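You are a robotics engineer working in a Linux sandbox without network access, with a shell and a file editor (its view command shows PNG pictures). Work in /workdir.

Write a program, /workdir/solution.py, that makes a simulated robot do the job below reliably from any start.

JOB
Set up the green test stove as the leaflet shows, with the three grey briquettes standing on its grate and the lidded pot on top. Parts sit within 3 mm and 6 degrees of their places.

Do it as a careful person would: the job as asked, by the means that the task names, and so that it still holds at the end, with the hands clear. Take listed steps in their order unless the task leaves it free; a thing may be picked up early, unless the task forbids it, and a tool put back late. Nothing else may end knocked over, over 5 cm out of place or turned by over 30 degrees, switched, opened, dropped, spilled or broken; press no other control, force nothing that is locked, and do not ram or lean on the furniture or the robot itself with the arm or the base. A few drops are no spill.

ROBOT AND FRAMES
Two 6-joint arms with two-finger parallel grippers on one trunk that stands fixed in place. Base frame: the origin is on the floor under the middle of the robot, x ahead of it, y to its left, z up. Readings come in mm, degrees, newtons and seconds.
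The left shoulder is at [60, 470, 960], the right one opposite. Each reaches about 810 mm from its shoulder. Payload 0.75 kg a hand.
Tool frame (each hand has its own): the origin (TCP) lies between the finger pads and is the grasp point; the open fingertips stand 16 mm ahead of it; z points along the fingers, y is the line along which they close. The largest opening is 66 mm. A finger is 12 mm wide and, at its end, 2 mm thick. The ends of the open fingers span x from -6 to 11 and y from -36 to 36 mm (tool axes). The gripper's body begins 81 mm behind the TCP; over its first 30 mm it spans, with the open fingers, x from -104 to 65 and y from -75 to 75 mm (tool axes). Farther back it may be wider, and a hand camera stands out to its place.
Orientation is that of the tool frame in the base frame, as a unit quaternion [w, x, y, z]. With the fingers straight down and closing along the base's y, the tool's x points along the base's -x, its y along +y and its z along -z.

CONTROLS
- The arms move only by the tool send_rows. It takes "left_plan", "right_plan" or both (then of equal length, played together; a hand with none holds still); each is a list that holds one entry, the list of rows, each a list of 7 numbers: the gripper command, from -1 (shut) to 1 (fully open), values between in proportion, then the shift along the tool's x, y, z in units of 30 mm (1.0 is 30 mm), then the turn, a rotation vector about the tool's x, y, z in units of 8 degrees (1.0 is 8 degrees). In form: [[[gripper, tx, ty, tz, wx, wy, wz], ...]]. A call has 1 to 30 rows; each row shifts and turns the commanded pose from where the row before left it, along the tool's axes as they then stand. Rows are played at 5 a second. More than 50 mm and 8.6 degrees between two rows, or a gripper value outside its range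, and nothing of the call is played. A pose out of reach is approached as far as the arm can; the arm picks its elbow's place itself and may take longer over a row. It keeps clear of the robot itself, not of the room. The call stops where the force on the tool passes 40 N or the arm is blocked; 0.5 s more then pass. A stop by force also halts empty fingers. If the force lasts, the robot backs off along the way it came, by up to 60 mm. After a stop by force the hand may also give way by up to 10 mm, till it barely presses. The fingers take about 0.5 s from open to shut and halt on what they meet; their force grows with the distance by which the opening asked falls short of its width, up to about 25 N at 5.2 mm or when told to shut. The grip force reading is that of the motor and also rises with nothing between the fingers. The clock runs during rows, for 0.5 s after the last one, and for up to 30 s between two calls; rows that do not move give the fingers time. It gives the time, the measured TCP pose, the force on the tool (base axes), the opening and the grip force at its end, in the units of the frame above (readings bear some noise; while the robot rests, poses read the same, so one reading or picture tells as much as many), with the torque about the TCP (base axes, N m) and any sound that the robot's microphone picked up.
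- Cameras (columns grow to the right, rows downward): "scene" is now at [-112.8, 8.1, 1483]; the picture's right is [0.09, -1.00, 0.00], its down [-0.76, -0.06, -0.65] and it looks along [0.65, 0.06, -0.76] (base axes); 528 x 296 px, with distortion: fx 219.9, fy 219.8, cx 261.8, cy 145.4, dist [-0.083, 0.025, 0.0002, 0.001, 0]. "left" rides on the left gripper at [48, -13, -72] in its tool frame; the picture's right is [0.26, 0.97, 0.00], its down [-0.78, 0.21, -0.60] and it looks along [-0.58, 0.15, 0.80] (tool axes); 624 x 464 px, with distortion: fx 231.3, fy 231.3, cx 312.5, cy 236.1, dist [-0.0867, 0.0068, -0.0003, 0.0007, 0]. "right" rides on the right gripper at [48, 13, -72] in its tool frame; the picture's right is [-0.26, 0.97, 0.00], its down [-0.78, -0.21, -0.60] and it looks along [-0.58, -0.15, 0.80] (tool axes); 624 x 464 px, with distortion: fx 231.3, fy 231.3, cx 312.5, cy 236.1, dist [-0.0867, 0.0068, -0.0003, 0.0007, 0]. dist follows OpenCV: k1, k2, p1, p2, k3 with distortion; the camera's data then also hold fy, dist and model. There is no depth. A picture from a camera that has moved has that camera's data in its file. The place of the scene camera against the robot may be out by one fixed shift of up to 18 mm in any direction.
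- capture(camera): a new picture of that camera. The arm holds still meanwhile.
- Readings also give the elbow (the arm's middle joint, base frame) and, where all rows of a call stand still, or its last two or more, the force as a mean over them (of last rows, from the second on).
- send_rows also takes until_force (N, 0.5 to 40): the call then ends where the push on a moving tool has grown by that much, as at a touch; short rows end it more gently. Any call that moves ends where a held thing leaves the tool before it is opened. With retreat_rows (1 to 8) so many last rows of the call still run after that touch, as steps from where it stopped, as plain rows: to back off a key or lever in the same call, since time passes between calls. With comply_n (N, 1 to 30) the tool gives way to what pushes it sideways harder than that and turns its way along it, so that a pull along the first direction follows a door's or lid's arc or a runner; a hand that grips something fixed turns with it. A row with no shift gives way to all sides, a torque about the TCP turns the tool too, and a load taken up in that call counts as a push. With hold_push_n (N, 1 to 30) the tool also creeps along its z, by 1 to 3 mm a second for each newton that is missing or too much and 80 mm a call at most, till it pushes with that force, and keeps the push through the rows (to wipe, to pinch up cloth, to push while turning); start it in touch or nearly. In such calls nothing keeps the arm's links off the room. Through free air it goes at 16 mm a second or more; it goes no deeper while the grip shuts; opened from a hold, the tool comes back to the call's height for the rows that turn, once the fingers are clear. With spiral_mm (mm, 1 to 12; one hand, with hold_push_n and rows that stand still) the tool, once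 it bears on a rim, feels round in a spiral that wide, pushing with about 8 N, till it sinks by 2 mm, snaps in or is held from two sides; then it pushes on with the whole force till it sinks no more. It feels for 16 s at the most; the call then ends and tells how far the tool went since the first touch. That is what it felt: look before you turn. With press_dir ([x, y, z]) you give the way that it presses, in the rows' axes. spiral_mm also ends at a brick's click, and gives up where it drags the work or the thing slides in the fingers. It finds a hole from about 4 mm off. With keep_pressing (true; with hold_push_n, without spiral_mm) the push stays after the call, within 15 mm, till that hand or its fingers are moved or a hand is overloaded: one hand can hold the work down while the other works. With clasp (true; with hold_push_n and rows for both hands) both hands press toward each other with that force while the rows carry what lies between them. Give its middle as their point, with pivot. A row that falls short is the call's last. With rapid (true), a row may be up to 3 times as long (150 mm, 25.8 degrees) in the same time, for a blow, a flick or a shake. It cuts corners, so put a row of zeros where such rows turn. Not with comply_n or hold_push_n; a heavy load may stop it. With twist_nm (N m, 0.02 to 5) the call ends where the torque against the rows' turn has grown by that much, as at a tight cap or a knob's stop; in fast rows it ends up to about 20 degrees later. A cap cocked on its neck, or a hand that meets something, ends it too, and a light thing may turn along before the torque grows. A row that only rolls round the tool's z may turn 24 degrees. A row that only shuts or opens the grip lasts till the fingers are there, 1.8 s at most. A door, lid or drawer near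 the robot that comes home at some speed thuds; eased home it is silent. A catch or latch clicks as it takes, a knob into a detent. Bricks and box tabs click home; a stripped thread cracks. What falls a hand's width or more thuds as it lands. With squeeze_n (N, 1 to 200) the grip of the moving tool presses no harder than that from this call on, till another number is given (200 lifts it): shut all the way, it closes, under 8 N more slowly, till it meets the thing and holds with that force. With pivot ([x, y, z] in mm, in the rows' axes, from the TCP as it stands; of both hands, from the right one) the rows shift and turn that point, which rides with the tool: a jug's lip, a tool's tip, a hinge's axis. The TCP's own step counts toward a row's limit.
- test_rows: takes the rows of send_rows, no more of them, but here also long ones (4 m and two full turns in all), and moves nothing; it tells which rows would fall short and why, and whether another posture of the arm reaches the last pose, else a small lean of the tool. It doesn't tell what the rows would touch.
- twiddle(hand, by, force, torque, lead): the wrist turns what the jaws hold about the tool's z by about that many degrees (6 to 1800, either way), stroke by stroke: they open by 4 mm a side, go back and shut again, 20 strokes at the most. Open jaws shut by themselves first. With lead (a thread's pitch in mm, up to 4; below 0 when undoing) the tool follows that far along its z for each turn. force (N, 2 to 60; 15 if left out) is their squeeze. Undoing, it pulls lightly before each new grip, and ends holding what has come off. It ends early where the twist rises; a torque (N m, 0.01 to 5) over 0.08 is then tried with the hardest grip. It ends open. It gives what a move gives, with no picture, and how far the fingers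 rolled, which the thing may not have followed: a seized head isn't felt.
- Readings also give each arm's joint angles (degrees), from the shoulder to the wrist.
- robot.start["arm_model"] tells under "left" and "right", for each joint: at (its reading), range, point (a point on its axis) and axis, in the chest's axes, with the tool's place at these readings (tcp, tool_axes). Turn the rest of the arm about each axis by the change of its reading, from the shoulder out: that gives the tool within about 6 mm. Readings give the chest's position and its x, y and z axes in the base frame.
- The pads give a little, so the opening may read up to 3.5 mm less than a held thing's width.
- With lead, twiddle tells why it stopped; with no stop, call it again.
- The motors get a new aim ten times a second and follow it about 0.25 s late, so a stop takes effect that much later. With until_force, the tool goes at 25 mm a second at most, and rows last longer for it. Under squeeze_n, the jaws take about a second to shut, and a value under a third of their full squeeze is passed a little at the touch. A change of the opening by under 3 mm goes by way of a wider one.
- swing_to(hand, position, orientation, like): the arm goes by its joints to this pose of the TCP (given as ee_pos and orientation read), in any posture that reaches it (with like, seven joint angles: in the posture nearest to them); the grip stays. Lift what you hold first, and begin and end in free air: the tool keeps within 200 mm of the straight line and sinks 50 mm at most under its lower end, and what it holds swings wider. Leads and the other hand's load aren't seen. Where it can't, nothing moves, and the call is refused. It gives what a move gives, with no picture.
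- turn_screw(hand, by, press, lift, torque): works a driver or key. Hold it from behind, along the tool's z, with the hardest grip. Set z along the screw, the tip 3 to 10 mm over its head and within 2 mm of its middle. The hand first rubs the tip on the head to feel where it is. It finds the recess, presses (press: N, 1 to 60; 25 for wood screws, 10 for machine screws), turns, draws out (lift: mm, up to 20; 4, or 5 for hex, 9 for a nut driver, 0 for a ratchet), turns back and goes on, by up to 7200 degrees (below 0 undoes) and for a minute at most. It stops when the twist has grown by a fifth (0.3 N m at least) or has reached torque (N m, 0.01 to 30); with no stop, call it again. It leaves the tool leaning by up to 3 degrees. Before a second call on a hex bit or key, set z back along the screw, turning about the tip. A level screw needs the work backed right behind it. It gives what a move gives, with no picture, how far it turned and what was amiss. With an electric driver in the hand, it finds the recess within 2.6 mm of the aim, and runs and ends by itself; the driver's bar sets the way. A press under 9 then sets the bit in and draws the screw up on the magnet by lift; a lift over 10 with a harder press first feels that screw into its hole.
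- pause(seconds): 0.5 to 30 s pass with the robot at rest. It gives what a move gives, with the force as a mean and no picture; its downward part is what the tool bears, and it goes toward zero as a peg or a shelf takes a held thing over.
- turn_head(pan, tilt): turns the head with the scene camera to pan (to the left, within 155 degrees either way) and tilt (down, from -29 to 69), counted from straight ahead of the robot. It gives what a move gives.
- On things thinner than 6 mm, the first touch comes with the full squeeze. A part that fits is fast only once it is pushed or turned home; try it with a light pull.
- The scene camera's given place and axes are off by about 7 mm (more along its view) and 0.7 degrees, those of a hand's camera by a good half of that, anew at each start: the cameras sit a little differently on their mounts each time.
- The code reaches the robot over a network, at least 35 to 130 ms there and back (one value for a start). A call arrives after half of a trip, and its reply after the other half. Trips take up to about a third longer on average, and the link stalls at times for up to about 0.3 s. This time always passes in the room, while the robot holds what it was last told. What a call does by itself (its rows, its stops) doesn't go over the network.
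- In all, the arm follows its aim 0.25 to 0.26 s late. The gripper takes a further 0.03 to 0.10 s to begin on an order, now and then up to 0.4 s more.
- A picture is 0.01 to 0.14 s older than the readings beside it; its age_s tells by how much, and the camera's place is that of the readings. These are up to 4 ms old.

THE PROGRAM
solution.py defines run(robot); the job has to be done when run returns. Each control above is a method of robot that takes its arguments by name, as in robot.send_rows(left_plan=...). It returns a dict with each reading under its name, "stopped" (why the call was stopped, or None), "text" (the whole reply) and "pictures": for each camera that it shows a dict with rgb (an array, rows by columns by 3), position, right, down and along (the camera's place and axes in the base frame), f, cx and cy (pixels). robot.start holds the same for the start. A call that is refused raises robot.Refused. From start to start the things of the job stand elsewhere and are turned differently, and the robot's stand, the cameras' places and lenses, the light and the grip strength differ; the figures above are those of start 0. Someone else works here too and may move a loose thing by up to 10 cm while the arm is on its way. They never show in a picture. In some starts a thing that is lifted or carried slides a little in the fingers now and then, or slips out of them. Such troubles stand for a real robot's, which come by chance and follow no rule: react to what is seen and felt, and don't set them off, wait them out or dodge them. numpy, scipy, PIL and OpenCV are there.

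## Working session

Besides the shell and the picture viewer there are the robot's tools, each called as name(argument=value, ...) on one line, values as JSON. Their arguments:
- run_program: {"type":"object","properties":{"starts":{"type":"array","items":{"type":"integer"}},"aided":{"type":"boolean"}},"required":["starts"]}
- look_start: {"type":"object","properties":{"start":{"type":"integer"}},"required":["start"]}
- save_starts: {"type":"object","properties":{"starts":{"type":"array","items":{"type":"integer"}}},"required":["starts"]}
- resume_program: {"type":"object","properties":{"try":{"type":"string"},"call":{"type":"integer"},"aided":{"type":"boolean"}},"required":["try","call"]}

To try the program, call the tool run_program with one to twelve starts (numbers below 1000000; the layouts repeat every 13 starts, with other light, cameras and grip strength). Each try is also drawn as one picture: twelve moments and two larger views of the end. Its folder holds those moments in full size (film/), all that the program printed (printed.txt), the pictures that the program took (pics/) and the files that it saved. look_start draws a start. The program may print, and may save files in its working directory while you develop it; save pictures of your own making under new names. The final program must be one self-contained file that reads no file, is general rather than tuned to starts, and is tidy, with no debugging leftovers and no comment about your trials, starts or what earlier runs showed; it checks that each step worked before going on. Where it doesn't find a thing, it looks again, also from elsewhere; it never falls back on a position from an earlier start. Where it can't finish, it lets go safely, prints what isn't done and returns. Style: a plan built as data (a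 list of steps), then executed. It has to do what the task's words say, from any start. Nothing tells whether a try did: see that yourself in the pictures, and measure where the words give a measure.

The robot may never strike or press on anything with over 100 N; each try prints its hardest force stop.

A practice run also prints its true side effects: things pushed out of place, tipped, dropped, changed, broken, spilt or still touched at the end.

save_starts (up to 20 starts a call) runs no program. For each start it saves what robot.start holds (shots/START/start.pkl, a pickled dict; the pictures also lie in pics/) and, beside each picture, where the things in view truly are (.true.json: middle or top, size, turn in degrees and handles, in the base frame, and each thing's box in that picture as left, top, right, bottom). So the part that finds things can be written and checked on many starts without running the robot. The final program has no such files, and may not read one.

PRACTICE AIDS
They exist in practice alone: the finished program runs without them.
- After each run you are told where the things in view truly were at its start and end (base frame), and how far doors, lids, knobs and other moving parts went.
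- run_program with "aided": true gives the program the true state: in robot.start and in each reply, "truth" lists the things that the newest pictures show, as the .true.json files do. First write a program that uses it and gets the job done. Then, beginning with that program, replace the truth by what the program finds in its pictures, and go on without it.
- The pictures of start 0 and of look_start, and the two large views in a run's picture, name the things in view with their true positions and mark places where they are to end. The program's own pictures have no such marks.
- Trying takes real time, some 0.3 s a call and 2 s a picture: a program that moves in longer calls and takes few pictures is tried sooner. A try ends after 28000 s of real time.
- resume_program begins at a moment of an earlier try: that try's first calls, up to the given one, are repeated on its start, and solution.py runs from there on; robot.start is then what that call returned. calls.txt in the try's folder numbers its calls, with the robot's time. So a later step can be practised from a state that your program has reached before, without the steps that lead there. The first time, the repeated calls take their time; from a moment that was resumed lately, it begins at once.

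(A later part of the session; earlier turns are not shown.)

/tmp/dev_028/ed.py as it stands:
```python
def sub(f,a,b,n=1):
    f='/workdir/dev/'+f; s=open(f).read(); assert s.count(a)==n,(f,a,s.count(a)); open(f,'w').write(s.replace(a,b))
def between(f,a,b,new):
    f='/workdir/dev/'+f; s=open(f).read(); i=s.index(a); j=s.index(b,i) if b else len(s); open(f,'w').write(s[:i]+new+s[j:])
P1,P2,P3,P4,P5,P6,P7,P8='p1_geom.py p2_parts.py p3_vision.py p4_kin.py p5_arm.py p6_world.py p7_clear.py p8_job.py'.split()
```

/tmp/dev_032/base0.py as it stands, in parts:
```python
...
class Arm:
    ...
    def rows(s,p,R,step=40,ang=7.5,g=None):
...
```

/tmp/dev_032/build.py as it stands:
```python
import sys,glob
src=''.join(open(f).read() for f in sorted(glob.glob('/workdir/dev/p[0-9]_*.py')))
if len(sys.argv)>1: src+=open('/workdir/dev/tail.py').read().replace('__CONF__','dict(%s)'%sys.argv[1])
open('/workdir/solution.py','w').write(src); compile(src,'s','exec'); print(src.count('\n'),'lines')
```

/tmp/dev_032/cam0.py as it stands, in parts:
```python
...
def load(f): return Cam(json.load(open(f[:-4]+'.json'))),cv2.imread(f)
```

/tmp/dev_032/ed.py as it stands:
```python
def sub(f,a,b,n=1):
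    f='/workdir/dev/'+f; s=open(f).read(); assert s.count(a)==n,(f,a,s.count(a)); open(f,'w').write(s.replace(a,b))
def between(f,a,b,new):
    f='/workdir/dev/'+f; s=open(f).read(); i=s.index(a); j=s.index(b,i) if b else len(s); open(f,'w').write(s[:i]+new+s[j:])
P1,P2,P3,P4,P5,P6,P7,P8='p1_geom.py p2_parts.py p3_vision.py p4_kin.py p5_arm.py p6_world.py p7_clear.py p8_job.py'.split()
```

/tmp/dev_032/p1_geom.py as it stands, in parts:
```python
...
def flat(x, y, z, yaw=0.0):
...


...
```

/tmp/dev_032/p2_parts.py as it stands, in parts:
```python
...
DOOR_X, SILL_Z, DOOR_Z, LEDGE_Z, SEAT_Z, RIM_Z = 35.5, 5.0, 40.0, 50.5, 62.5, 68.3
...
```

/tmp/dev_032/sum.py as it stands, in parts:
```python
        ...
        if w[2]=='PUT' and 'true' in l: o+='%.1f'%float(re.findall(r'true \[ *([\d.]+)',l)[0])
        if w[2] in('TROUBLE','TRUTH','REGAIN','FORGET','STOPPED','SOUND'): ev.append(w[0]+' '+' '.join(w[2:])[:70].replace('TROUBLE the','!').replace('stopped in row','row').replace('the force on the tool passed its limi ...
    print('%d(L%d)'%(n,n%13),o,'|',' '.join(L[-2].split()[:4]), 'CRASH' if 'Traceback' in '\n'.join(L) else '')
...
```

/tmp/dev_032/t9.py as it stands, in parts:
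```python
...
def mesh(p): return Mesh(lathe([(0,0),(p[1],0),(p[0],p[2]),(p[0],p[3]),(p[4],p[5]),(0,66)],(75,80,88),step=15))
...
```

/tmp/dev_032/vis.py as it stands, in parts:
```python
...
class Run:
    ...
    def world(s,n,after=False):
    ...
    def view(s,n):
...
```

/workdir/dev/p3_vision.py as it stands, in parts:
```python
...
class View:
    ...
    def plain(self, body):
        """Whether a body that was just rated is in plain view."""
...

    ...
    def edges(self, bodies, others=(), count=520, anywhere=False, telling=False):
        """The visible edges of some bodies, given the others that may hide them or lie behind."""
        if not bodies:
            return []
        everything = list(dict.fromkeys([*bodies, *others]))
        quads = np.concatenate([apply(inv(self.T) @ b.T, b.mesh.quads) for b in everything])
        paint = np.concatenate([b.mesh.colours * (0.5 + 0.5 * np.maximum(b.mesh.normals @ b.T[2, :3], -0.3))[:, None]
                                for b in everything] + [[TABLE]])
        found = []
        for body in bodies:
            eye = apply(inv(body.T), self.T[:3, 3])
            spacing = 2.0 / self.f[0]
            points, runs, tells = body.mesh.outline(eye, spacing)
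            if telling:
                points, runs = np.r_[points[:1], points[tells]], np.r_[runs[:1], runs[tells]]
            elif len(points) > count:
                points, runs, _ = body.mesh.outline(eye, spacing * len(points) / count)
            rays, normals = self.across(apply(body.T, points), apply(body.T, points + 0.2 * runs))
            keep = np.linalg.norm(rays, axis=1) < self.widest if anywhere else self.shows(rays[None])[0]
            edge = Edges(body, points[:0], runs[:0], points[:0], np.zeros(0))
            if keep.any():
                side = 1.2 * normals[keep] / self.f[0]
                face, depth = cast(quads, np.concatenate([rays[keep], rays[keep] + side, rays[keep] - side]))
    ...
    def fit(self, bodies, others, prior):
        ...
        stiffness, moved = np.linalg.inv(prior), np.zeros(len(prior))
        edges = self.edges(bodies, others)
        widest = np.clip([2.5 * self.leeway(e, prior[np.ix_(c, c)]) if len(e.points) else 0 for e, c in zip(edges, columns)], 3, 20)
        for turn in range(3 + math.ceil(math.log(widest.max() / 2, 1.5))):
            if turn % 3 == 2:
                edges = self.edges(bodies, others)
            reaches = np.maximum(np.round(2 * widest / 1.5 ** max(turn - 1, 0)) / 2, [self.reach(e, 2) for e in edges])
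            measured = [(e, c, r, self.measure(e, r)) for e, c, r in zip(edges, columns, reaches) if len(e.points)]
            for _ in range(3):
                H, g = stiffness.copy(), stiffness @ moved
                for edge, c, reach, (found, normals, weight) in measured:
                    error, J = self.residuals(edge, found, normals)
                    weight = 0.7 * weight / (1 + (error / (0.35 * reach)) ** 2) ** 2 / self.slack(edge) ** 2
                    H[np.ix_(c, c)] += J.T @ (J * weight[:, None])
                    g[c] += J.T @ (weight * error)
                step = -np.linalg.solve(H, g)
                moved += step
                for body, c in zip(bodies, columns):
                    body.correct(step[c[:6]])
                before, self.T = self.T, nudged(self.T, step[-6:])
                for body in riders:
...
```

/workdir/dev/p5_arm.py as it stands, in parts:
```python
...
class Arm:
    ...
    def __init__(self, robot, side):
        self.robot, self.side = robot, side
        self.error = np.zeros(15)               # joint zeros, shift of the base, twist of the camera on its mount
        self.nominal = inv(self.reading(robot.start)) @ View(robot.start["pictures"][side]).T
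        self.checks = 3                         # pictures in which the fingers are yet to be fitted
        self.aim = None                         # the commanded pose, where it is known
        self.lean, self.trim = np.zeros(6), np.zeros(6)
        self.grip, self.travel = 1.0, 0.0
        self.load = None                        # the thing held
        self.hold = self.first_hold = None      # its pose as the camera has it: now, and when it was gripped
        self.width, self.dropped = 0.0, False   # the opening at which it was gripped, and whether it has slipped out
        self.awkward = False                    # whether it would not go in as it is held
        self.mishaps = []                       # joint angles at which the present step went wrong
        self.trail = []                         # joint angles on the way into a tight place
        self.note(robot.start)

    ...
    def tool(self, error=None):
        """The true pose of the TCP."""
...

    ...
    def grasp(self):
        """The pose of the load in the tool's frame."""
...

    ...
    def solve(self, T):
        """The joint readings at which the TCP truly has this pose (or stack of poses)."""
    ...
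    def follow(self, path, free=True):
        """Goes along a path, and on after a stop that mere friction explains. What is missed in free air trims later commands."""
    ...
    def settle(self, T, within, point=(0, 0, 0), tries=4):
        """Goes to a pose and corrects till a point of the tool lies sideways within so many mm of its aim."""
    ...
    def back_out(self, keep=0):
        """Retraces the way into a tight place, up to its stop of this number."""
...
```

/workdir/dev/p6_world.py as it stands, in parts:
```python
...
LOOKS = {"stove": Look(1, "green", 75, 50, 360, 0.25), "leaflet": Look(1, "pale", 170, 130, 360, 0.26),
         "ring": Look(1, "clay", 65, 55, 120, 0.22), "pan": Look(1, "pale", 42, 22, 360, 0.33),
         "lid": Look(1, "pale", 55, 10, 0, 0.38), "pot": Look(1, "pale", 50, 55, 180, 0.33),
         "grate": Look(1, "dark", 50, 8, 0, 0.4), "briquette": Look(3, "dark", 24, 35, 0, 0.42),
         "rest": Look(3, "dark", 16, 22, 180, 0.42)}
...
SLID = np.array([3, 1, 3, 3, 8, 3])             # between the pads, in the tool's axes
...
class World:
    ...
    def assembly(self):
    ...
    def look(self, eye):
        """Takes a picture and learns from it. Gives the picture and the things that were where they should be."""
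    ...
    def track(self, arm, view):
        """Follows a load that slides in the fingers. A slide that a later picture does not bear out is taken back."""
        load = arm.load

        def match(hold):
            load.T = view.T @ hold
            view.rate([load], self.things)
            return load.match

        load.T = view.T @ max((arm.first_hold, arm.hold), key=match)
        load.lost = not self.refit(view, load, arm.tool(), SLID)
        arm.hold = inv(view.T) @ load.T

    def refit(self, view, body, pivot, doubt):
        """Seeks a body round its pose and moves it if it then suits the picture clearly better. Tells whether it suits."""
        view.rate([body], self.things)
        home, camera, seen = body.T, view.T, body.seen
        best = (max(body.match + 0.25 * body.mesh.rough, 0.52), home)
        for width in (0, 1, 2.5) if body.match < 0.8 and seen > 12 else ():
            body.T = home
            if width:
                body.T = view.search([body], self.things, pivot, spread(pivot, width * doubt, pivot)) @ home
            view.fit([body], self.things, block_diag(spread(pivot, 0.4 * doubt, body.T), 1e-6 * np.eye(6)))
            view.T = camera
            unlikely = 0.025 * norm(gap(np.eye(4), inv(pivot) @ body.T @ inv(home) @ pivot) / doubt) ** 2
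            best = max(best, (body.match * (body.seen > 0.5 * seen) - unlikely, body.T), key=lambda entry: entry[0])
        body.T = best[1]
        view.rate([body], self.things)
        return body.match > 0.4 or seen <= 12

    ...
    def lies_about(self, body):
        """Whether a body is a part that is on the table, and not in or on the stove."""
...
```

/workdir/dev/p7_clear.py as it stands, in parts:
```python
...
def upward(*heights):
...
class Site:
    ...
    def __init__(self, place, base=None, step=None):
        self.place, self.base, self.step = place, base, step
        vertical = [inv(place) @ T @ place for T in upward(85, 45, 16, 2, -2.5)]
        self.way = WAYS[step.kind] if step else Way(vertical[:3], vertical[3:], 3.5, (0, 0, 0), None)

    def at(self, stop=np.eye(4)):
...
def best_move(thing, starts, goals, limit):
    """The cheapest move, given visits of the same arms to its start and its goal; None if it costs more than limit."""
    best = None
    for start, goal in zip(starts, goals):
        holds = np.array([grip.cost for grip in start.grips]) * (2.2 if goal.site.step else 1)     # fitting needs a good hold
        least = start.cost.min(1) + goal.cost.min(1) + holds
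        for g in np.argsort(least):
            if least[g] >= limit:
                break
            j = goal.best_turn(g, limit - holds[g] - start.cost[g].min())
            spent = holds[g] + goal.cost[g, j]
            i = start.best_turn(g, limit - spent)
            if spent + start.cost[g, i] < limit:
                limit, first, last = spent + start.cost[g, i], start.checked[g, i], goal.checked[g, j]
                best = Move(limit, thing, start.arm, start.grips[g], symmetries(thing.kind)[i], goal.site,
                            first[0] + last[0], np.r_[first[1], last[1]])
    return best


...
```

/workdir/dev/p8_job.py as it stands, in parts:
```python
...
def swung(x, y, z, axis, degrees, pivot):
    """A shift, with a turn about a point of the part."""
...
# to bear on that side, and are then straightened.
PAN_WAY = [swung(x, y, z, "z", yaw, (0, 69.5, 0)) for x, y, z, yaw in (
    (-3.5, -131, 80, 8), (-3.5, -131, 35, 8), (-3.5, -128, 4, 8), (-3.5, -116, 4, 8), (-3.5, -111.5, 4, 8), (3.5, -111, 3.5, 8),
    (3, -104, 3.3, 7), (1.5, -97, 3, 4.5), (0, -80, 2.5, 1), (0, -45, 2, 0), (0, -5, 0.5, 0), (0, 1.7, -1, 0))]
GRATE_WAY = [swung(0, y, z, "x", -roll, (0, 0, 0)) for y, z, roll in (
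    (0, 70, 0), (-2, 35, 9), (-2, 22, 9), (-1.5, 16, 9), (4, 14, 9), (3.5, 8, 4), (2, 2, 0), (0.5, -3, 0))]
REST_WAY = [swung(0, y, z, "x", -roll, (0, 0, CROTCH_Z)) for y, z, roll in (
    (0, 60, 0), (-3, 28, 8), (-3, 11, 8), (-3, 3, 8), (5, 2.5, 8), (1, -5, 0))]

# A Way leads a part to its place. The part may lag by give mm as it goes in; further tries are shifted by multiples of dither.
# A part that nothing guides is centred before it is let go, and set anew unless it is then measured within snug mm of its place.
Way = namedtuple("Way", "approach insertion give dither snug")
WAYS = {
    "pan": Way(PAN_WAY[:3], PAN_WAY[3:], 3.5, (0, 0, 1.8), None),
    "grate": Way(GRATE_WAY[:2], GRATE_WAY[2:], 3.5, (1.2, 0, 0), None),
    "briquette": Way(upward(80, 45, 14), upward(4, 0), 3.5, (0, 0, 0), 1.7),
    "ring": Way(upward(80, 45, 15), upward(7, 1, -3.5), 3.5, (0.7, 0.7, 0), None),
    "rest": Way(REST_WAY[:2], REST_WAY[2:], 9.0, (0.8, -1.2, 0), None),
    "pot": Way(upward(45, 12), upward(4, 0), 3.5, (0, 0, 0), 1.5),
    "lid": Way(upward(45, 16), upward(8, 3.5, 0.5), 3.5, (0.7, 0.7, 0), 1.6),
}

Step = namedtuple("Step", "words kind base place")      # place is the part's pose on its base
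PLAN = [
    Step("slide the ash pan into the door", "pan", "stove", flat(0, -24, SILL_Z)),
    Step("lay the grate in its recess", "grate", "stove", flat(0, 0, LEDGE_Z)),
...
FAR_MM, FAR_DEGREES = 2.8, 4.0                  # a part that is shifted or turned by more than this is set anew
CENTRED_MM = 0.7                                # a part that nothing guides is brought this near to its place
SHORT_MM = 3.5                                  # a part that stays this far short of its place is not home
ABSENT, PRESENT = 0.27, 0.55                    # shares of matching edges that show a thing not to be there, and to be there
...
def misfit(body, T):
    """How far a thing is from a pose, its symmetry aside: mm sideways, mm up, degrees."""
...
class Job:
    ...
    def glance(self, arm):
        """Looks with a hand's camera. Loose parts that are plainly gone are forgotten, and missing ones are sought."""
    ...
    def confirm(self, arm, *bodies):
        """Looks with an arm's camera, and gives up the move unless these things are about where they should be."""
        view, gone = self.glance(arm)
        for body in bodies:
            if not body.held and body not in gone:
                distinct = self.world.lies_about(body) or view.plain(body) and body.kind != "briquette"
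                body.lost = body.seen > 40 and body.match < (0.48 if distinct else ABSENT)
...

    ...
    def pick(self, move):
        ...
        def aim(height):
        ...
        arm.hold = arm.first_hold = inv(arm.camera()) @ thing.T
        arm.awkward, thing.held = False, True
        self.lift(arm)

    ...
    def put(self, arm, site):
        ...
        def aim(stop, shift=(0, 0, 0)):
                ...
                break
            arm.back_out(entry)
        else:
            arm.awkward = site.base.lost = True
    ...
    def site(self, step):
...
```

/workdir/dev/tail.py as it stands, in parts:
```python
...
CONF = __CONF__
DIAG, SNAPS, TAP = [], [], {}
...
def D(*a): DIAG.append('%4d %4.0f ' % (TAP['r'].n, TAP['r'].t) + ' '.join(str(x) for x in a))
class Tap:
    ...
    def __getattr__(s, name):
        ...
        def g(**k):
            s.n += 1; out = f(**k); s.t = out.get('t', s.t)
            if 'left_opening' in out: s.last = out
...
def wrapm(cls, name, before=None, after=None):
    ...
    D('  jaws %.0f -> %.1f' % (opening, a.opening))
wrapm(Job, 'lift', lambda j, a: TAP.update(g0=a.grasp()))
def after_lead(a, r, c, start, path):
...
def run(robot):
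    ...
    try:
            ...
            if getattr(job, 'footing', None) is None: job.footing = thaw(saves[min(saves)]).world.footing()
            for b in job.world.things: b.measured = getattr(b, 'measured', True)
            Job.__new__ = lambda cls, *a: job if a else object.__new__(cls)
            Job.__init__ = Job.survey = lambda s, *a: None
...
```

```bash
cd /workdir && cat > /tmp/e.py <<'EOF'
exec(open('dev/ed.py').read())
between(P8,'PAN_WAY = [swung','GRATE_WAY = [swung','''PAN_WAY = [swung(x, y, z, "z", yaw, (0, 69.5, 0)) for x, y, z, yaw in (
    (-3.5, -130, 80, 8), (-3.5, -130, 35, 8), (-3.5, -127, 4, 8), (-3.5, -115, 4, 8), (-3.5, -110.5, 4, 8), (3.5, -110, 3.5, 8),
    (3, -103, 3.3, 7), (1.5, -96, 3, 4.5), (0, -79, 2.5, 1), (0, -44, 2, 0), (0, -5, 0.5, 0), (0, 1.3, -0.5, 0))]
''')
between(P8,'# A Way leads a part','Step = namedtuple','''# A Way leads a part to its place. The part may lag by give mm as it goes in; further tries are shifted by multiples of dither.
# It is brought within centred mm before it is let go. If nothing guides it, it must then be measured within snug mm.
Way = namedtuple("Way", "approach insertion give dither centred snug")
WAYS = {
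    "pan": Way(PAN_WAY[:3], PAN_WAY[3:], 3.5, (0, 0, 1.8), 1.3, None),
    "grate": Way(GRATE_WAY[:2], GRATE_WAY[2:], 3.5, (1.2, 0, 0), 1.8, None),
    "briquette": Way(upward(80, 45, 14), upward(4, 0), 3.5, (0, 0, 0), 0.7, 1.7),
    "ring": Way(upward(80, 45, 15), upward(7, 1, -3.5), 3.5, (0.7, 0.7, 0), 2.5, None),
    "rest": Way(REST_WAY[:2], REST_WAY[2:], 9.0, (0.8, -1.2, 0), 1.1, None),
    "pot": Way(upward(45, 12), upward(4, 0), 3.5, (0, 0, 0), 0.7, 1.5),
    "lid": Way(upward(45, 16), upward(8, 3.5, 0.5), 3.5, (0.7, 0.7, 0), 0.7, 1.6),
}

''')
sub(P8,'flat(0, -24, SILL_Z)','flat(0, -25, SILL_Z)')
sub(P8,'''CENTRED_MM = 0.7                                # a part that nothing guides is brought this near to its place
''','')
sub(P8,'''        for _ in range(3):
            if way.snug and misfit(thing, site.at())[0] > CENTRED_MM:
                arm.settle(aim(flat(0, 0, 0.7)), 0.6 * CENTRED_MM, arm.grasp()[:3, 3], tries=3)
                self.world.look(arm)
''','''        for spent in range(8):
            sideways, up, _ = misfit(thing, site.at())
            if not site.step or sideways < way.centred + 0.1 * spent and up < 2.5:
                break
            arm.follow(arm.solve(aim(flat(0, 0, 0.5)))[None], False)
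            self.world.look(arm)
''')
sub(P7,'Way(vertical[:3], vertical[3:], 3.5, (0, 0, 0), None)','Way(vertical[:3], vertical[3:], 3.5, (0, 0, 0), None, None)')
sub(P8,'''        for body in bodies:
            if not body.held and body not in gone:
                distinct = self.world.lies_about(body) or view.plain(body) and body.kind != "briquette"
                body.lost = body.seen > 40 and body.match < (0.48 if distinct else ABSENT)
''','''        for body in bodies:
            if not body.held and body not in gone:
                group = [body] if self.world.lies_about(body) else [body, *self.world.assembly()]
                shared = np.average([b.match for b in group], weights=[b.seen + 1e-3 for b in group])
                body.lost = body.seen > 40 and (body.match < ABSENT or max(body.match, shared) < 0.48)
''')
sub(P8,'''        view, gone = self.glance(arm)
        for body in bodies:''','''        gone = self.glance(arm)[1]
        for body in bodies:''')
sub(P7,'(2.2 if goal.site.step else 1)','(2.8 if goal.site.step else 1)')
EOF
python3 /tmp/e.py; sed -n 150,288p dev/p3_vision.py
```

```text
        strength = response / (colours[:, 1:-1].mean(2) + 40) * self.shows(probes)[:, 1:-1]
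        middle = response[:, 1:-1]
        peak = (middle >= response[:, :-2]) & (middle > response[:, 2:]) & (strength[:, 1:-1] > 0.025)
        merit = peak * np.sqrt(np.clip(strength[:, 1:-1], 0, 0.3)) * np.exp(-0.5 * (steps[2:-2] / (0.8 * reach)) ** 2)
        k, rows = merit.argmax(1) + 1, np.arange(len(rays))
        before, at, after = (response[rows, k + i] for i in (-1, 0, 1))
        offset = steps[k + 1] + 0.25 * (before - after) / np.minimum(before - 2 * at + after, -1e-6)
        weight = (merit.max(1) > 0) * np.clip(strength[rows, k] / 0.12, 0, 1)
        return rays + normals * (np.where(weight > 0, offset, 0) / self.f[0])[:, None], normals, weight

    def residuals(self, edge, found, normals):
        """How far (pixels) edge points lie from what was found, and the derivatives by the body's and camera's twists."""
        world = apply(edge.body.T, edge.points)
        local = apply(inv(self.T), world)
        depth = np.maximum(local[:, 2:], 5.0)
        rays = local[:, :2] / depth
        slope = np.c_[normals, -(normals * rays).sum(1)] * self.f[0] / depth @ self.T[:3, :3].T
        J = np.c_[slope, np.radians(np.cross(world - edge.body.T[:3, 3], slope)),
                  -slope, -np.radians(np.cross(world - self.T[:3, 3], slope))]
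        return ((rays - found) * normals).sum(1) * self.f[0], J

    def slack(self, edge):
        """Within how many pixels each edge point can be expected to fit."""
        depth = apply(inv(self.T) @ edge.body.T, edge.points)[:, 2]
        return np.maximum(edge.body.mesh.rough * self.f[0] / np.maximum(depth, 50), 1.0)

    def reach(self, edge, slacks):
        return round(slacks * np.median(np.r_[self.slack(edge), 1]))

    def leeway(self, edge, prior):
        """By how many pixels an edge may be off, given the covariance of the body's and the camera's twists."""
        J = self.residuals(edge, *self.measure(edge, 1)[:2])[1]
        return math.sqrt(np.mean((J @ prior * J).sum(1)))

    def fit(self, bodies, others, prior):
        """Moves the bodies and the camera till the edges lie on those in the picture. Held bodies ride with the camera.

        prior is the covariance of their twists, the camera's last. Gives the covariance after the fit.
        """
        riders = [b for b in dict.fromkeys([*bodies, *others]) if b.held]
        columns = [np.r_[6 * i:6 * i + 6, len(prior) - 6:len(prior)] for i in range(len(bodies))]
        stiffness, moved = np.linalg.inv(prior), np.zeros(len(prior))
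        edges = self.edges(bodies, others)
        widest = np.clip([2.5 * self.leeway(e, prior[np.ix_(c, c)]) if len(e.points) else 0 for e, c in zip(edges, columns)], 3, 20)
        for turn in range(3 + math.ceil(math.log(widest.max() / 2, 1.5))):
            if turn % 3 == 2:
                edges = self.edges(bodies, others)
            reaches = np.maximum(np.round(2 * widest / 1.5 ** max(turn - 1, 0)) / 2, [self.reach(e, 2) for e in edges])
            measured = [(e, c, r, self.measure(e, r)) for e, c, r in zip(edges, columns, reaches) if len(e.points)]
            for _ in range(3):
                H, g = stiffness.copy(), stiffness @ moved
                for edge, c, reach, (found, normals, weight) in measured:
                    error, J = self.residuals(edge, found, normals)
                    weight = 0.7 * weight / (1 + (error / (0.35 * reach)) ** 2) ** 2 / self.slack(edge) ** 2
                    H[np.ix_(c, c)] += J.T @ (J * weight[:, None])
                    g[c] += J.T @ (weight * error)
                step = -np.linalg.solve(H, g)
                moved += step
                for body, c in zip(bodies, columns):
                    body.correct(step[c[:6]])
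                before, self.T = self.T, nudged(self.T, step[-6:])
                for body in riders:
                    body.T = self.T @ inv(before) @ body.T
        self.rate(bodies, others)
        return np.linalg.inv(H)

    def rate(self, bodies, others):
        """Notes for each body how many of its edge points are in view and what share of them matches."""
        for edge in self.edges(bodies, others):
            body = edge.body
            body.match, body.seen = 0.0, len(edge.points)
            if body.seen:
                found, normals, weight = self.measure(edge, self.reach(edge, 3))
                body.match = float(np.mean((np.abs(self.residuals(edge, found, normals)[0]) < self.slack(edge)) & (weight > 0)))

    def scores(self, edge, poses, gauge):
        """How well a body's edges, blurred by gauge pixels, suit the picture at each of a stack of poses."""
        rays, normals = self.across(apply(poses, edge.points), apply(poses, edge.points + 0.2 * edge.runs))
        a, b = (self.sample(self.blurred(0.8 * gauge), rays + normals * side * gauge / self.f[0]) for side in (1, -1))
        strength = np.minimum(edge.response(a - b) / ((a + b).mean(2) / 2 + 40), 0.5)
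        shown = self.shows(rays)
        return (np.sqrt(strength) * shown).sum(1) / np.maximum(shown.sum(1), 0.5 * len(edge.points))

    def search(self, bodies, others, pivot, prior, gauges=(5, 3, 2, 1)):
        """The rigid motion of some bodies, drawn as a twist about a pivot, that best suits the picture."""
        edges = [e for e in self.edges(bodies, others, 110, True) if len(e.points) > 8]
        random = np.random.default_rng(0)
        best = np.zeros((1, 6))
        for turn, gauge in enumerate(gauges):
            count, scatter = (1000, 0.3 * 0.55 ** turn) if turn else (3000, 1.2)
            twists = np.r_[best, best[random.integers(len(best), size=count)]
                           + scatter * random.multivariate_normal(np.zeros(6), prior, count)]
            motions = nudged(pivot, twists) @ inv(pivot)
            total = np.zeros(len(twists))
            for edge in edges:
                total += len(edge.points) * self.scores(edge, motions @ edge.body.T, gauge)
            best = twists[np.argsort(-total)[:60 // (turn + 1)]]
        return nudged(pivot, best[0]) @ inv(pivot)

    def scan(self, body, others, radius, yaws):
        """The best of the places and turns round a body's pose, with its score."""
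        home = body.T
        pixel = self.distance(body) / self.f[0]
        stride = max(1.3 * pixel, radius / 8)
        span = np.arange(-math.ceil(radius / stride), math.ceil(radius / stride) + 1) * stride
        shifts = np.array([(x, y, 0, 0, 0, 0) for x in span for y in span if math.hypot(x, y) <= radius + stride / 2])
        best = (-1.0, home)
        for yaw in yaws:
            body.T = nudged(home, (0, 0, 0, 0, 0, yaw))
            edge = self.edges([body], others, 180, True)[0]
            if len(edge.points) > 8:
                poses = nudged(body.T, shifts)
                scores = self.scores(edge, poses, max(1, round(0.6 * stride / pixel)))
                best = max(best, (scores.max(), poses[scores.argmax()]), key=lambda entry: entry[0])
        body.T = home
        return best

    def evidence(self, body, others, yaws):
        """For each turn of a nearly round body: how much its keys, notches or handles speak for it."""
        home, votes = body.T, np.zeros(len(yaws))
        pixel = self.distance(body) / self.f[0]
        others = [b for b in others if b.held or norm(b.T[:3, 3] - home[:3, 3]) < 170]

        def outline(yaw, **how):
            body.T = nudged(home, (0, 0, 0, 0, 0, yaw))
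            edge = self.edges([body], others, 1500, **how)[0]
            return edge, tuple(np.round(self.pixels(self.rays(apply(body.T, edge.points)))).astype(int).T[::-1])

        layers = np.zeros((5, *self.free.shape), np.uint8)
        for layer, yaw in zip(layers, np.arange(0, 120, 24)):
            layer[outline(yaw)[1]] = 1
        always = sum(cv2.dilate(layer, np.ones((5, 5))) for layer in layers) > 3
        for i, yaw in enumerate(yaws):
            edge, at = outline(yaw, telling=True)
            edge = edge.part(~always[at])
            if len(edge.points) > 3:
                votes[i] = (self.scores(edge, body.T[None], max(1, round(0.9 / pixel)))[0] - 0.2) * 2 * len(edge.points)
        body.T = home
        return votes
```

```bash
cd /workdir && cat > /tmp/e.py <<'EOF'
exec(open('dev/ed.py').read())
sub(P6,'load.lost = not self.refit(view, load, arm.tool(), SLID)','load.lost = not self.refit(view, load, arm.tool(), SLID, 0.1 if arm.jarred else 0.25)')
sub(P6,'def refit(self, view, body, pivot, doubt):','def refit(self, view, body, pivot, doubt, margin=0.25):')
sub(P6,'body.match + 0.25 * body.mesh.rough, 0.52)','body.match + margin * body.mesh.rough, 0.52)')
sub(P6,'return body.match > 0.4 or seen <= 12','return body.match > 0.47 - 0.1 * body.mesh.rough or seen <= 12')
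sub(P5,'''        self.awkward = False                    # whether it would not go in as it is held
''','''        self.jarred = self.awkward = False      # whether it has met something, and whether it would not go in as it is held
''')
sub(P8,'arm.awkward, thing.held = False, True','arm.jarred, arm.awkward, thing.held = False, False, True')
sub(P8,'''            arm.back_out(entry)
''','''            arm.jarred = True
            arm.back_out(entry)
''')
sub('tail.py','''            s.n += 1; out = f(**k);''','''            if name == 'send_rows' and TAP.get('fuse'):
                (key, (rows,)), = k.items(); i, arm = TAP['fuse']; TAP['fuse'] = (i - len(rows), arm) if i >= len(rows) and arm.load else None
                if i < len(rows) and arm.load:
                    s.n += 2; D('DROP', arm.load.kind)
                    f(**{key: [rows[:i] + [[min(1, (arm.width + 9) / 33 - 1)] + r[1:] for r in (rows + 2 * [7 * [0]])[i:i + 3]]]})
                    out = f(**{key: [2 * [[-1] + 6 * [0]]]}); out['stopped'] = 'the held thing left the tool'; return out
            s.n += 1; out = f(**k);''')
sub('tail.py','''wrapm(Job, 'lift', lambda j, a: TAP.update(g0=a.grasp()))''','''def before_lift(j, a):
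    TAP.update(g0=a.grasp(), fuse=None); rng = TAP.setdefault('rng', np.random.default_rng(int(1e3 * abs(j.world.things[0].T[0, 3]))))
    seen = TAP.setdefault('dropped', Counter()); kind = a.load.kind
    if rng.random() < CONF.get('drop', {}).get(kind, 0) * (0.25 if seen[kind] >= LOOKS[kind].count else 1):
        seen[kind] += 1; TAP['fuse'] = (int(rng.integers(5, 13) if rng.random() < 0.8 else rng.integers(14, 30)), a)
wrapm(Job, 'lift', before_lift)
wrapm(Job, 'insert', lambda *a: TAP.update(fuse=None))''')
sub('tail.py','''for b in job.world.things: b.measured = getattr(b, 'measured', True)''','''for b in job.world.things: b.measured = getattr(b, 'measured', True)
            for a in job.world.arms: a.jarred = False''')
sub('sum.py',"if w[2] in('TROUBLE','TRUTH',","if w[2]=='DROP': o+='D'\n        if w[2]=='TRUTH' and not (int(w[-1])>20 or float(w[-4].strip('],'))<700 ): continue\n        if w[2] in('TROUBLE','TRUTH',")
EOF
python3 /tmp/e.py; python3 dev/sum.py 036 0 | head -3; python3 dev/build.py "drop=dict(rest=0.5,briquette=0.4,pan=0.3,grate=0.3,ring=0.3,pot=0.3,lid=0.3)"; OMP_NUM_THREADS=1 python3 dev/t10.py "" 3 4 8 2>&1 | cut -c1-260
```

```text
65(L0)  brR0> paR15+2.2 grL10+1.0 brR50+2.0 brR40+0.3 brL40+0.3 riR0>s!rf riR0> riL0+0.0 reL20+1.7 reL20s!rf reL30+0.6 reL20+0.7r reL30+0.4 poL30+0.0 liR50+1.3 | 597 1098 END 1608 
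66(L1)  brR20> paR18s!+2.0 grL20+1.4 brL20+0.8 brR40+0.8 brR0> brL10+1.2 riR0> riL0+1.0 reL20+0.8 reL0+0.6 reL30+0.4 poL20+1.0 liR50!srf liR50+0.7 | 545 1014 END 1510 
67(L2)  brR0> reR10> paR18f! paR20+1.5 grL10+1.4 brR50+1.2 brR40+0.8 brL40+0.3 riR0> riL0+0.0 reL10+1.5 reL20+1.4 reL20+2.0r poL10!r+2.2 poL0+0.0 liR50+1.9 | 592 1131 END 1699 
2064 lines
3  re:R0/0[86|100,36]>(275,-115) pa:R18/3[136|74,47] gr:L10/2[105|71,38] br:R40/6[88|53,49] br:R30/4[109|54,46] br:R0/7[83|85,36]>(255,-50) br:L10/1[66|85,44] ri:R0/10[83|84,34]>(350,-45) ri:L10/3[65|86,43] re:L10/2[87|64,36] re:L0/2[129|79,28] re:R0/8[100|86,
4  pa:R18/3[95|69,49] gr:L30/4[84|71,41] br:R50/7[73|55,51] br:R30/5[99|47,49] br:R10/8[59|85,48]>(360,-70) br:L20/2[54|58,51] re:L10/1[69|68,45]>(355,20) ri:R0/28[71|85,40]>(375,-75) ri:L30/22[72|73,43] re:L30/9e[100|62,34] re:L20/3[74|64,43] re:L10/17[91|64,
8  br:R0/1[78|75,40]>(390,-100) br:R30/3[90|62,50]>(340,100) re:L10/3[59|96,50]>(365,205) pa:R30/8[133|50,60] gr:L10/2[66|64,47] br:L30/3[51|81,55] br:L10/1[95|60,39] br:R10/7[67|64,45]>(365,0) br:L10/1[64|69,45] ri:R40/17[82|96,41]>(375,0) ri:L0/2[69|72,41] r
```

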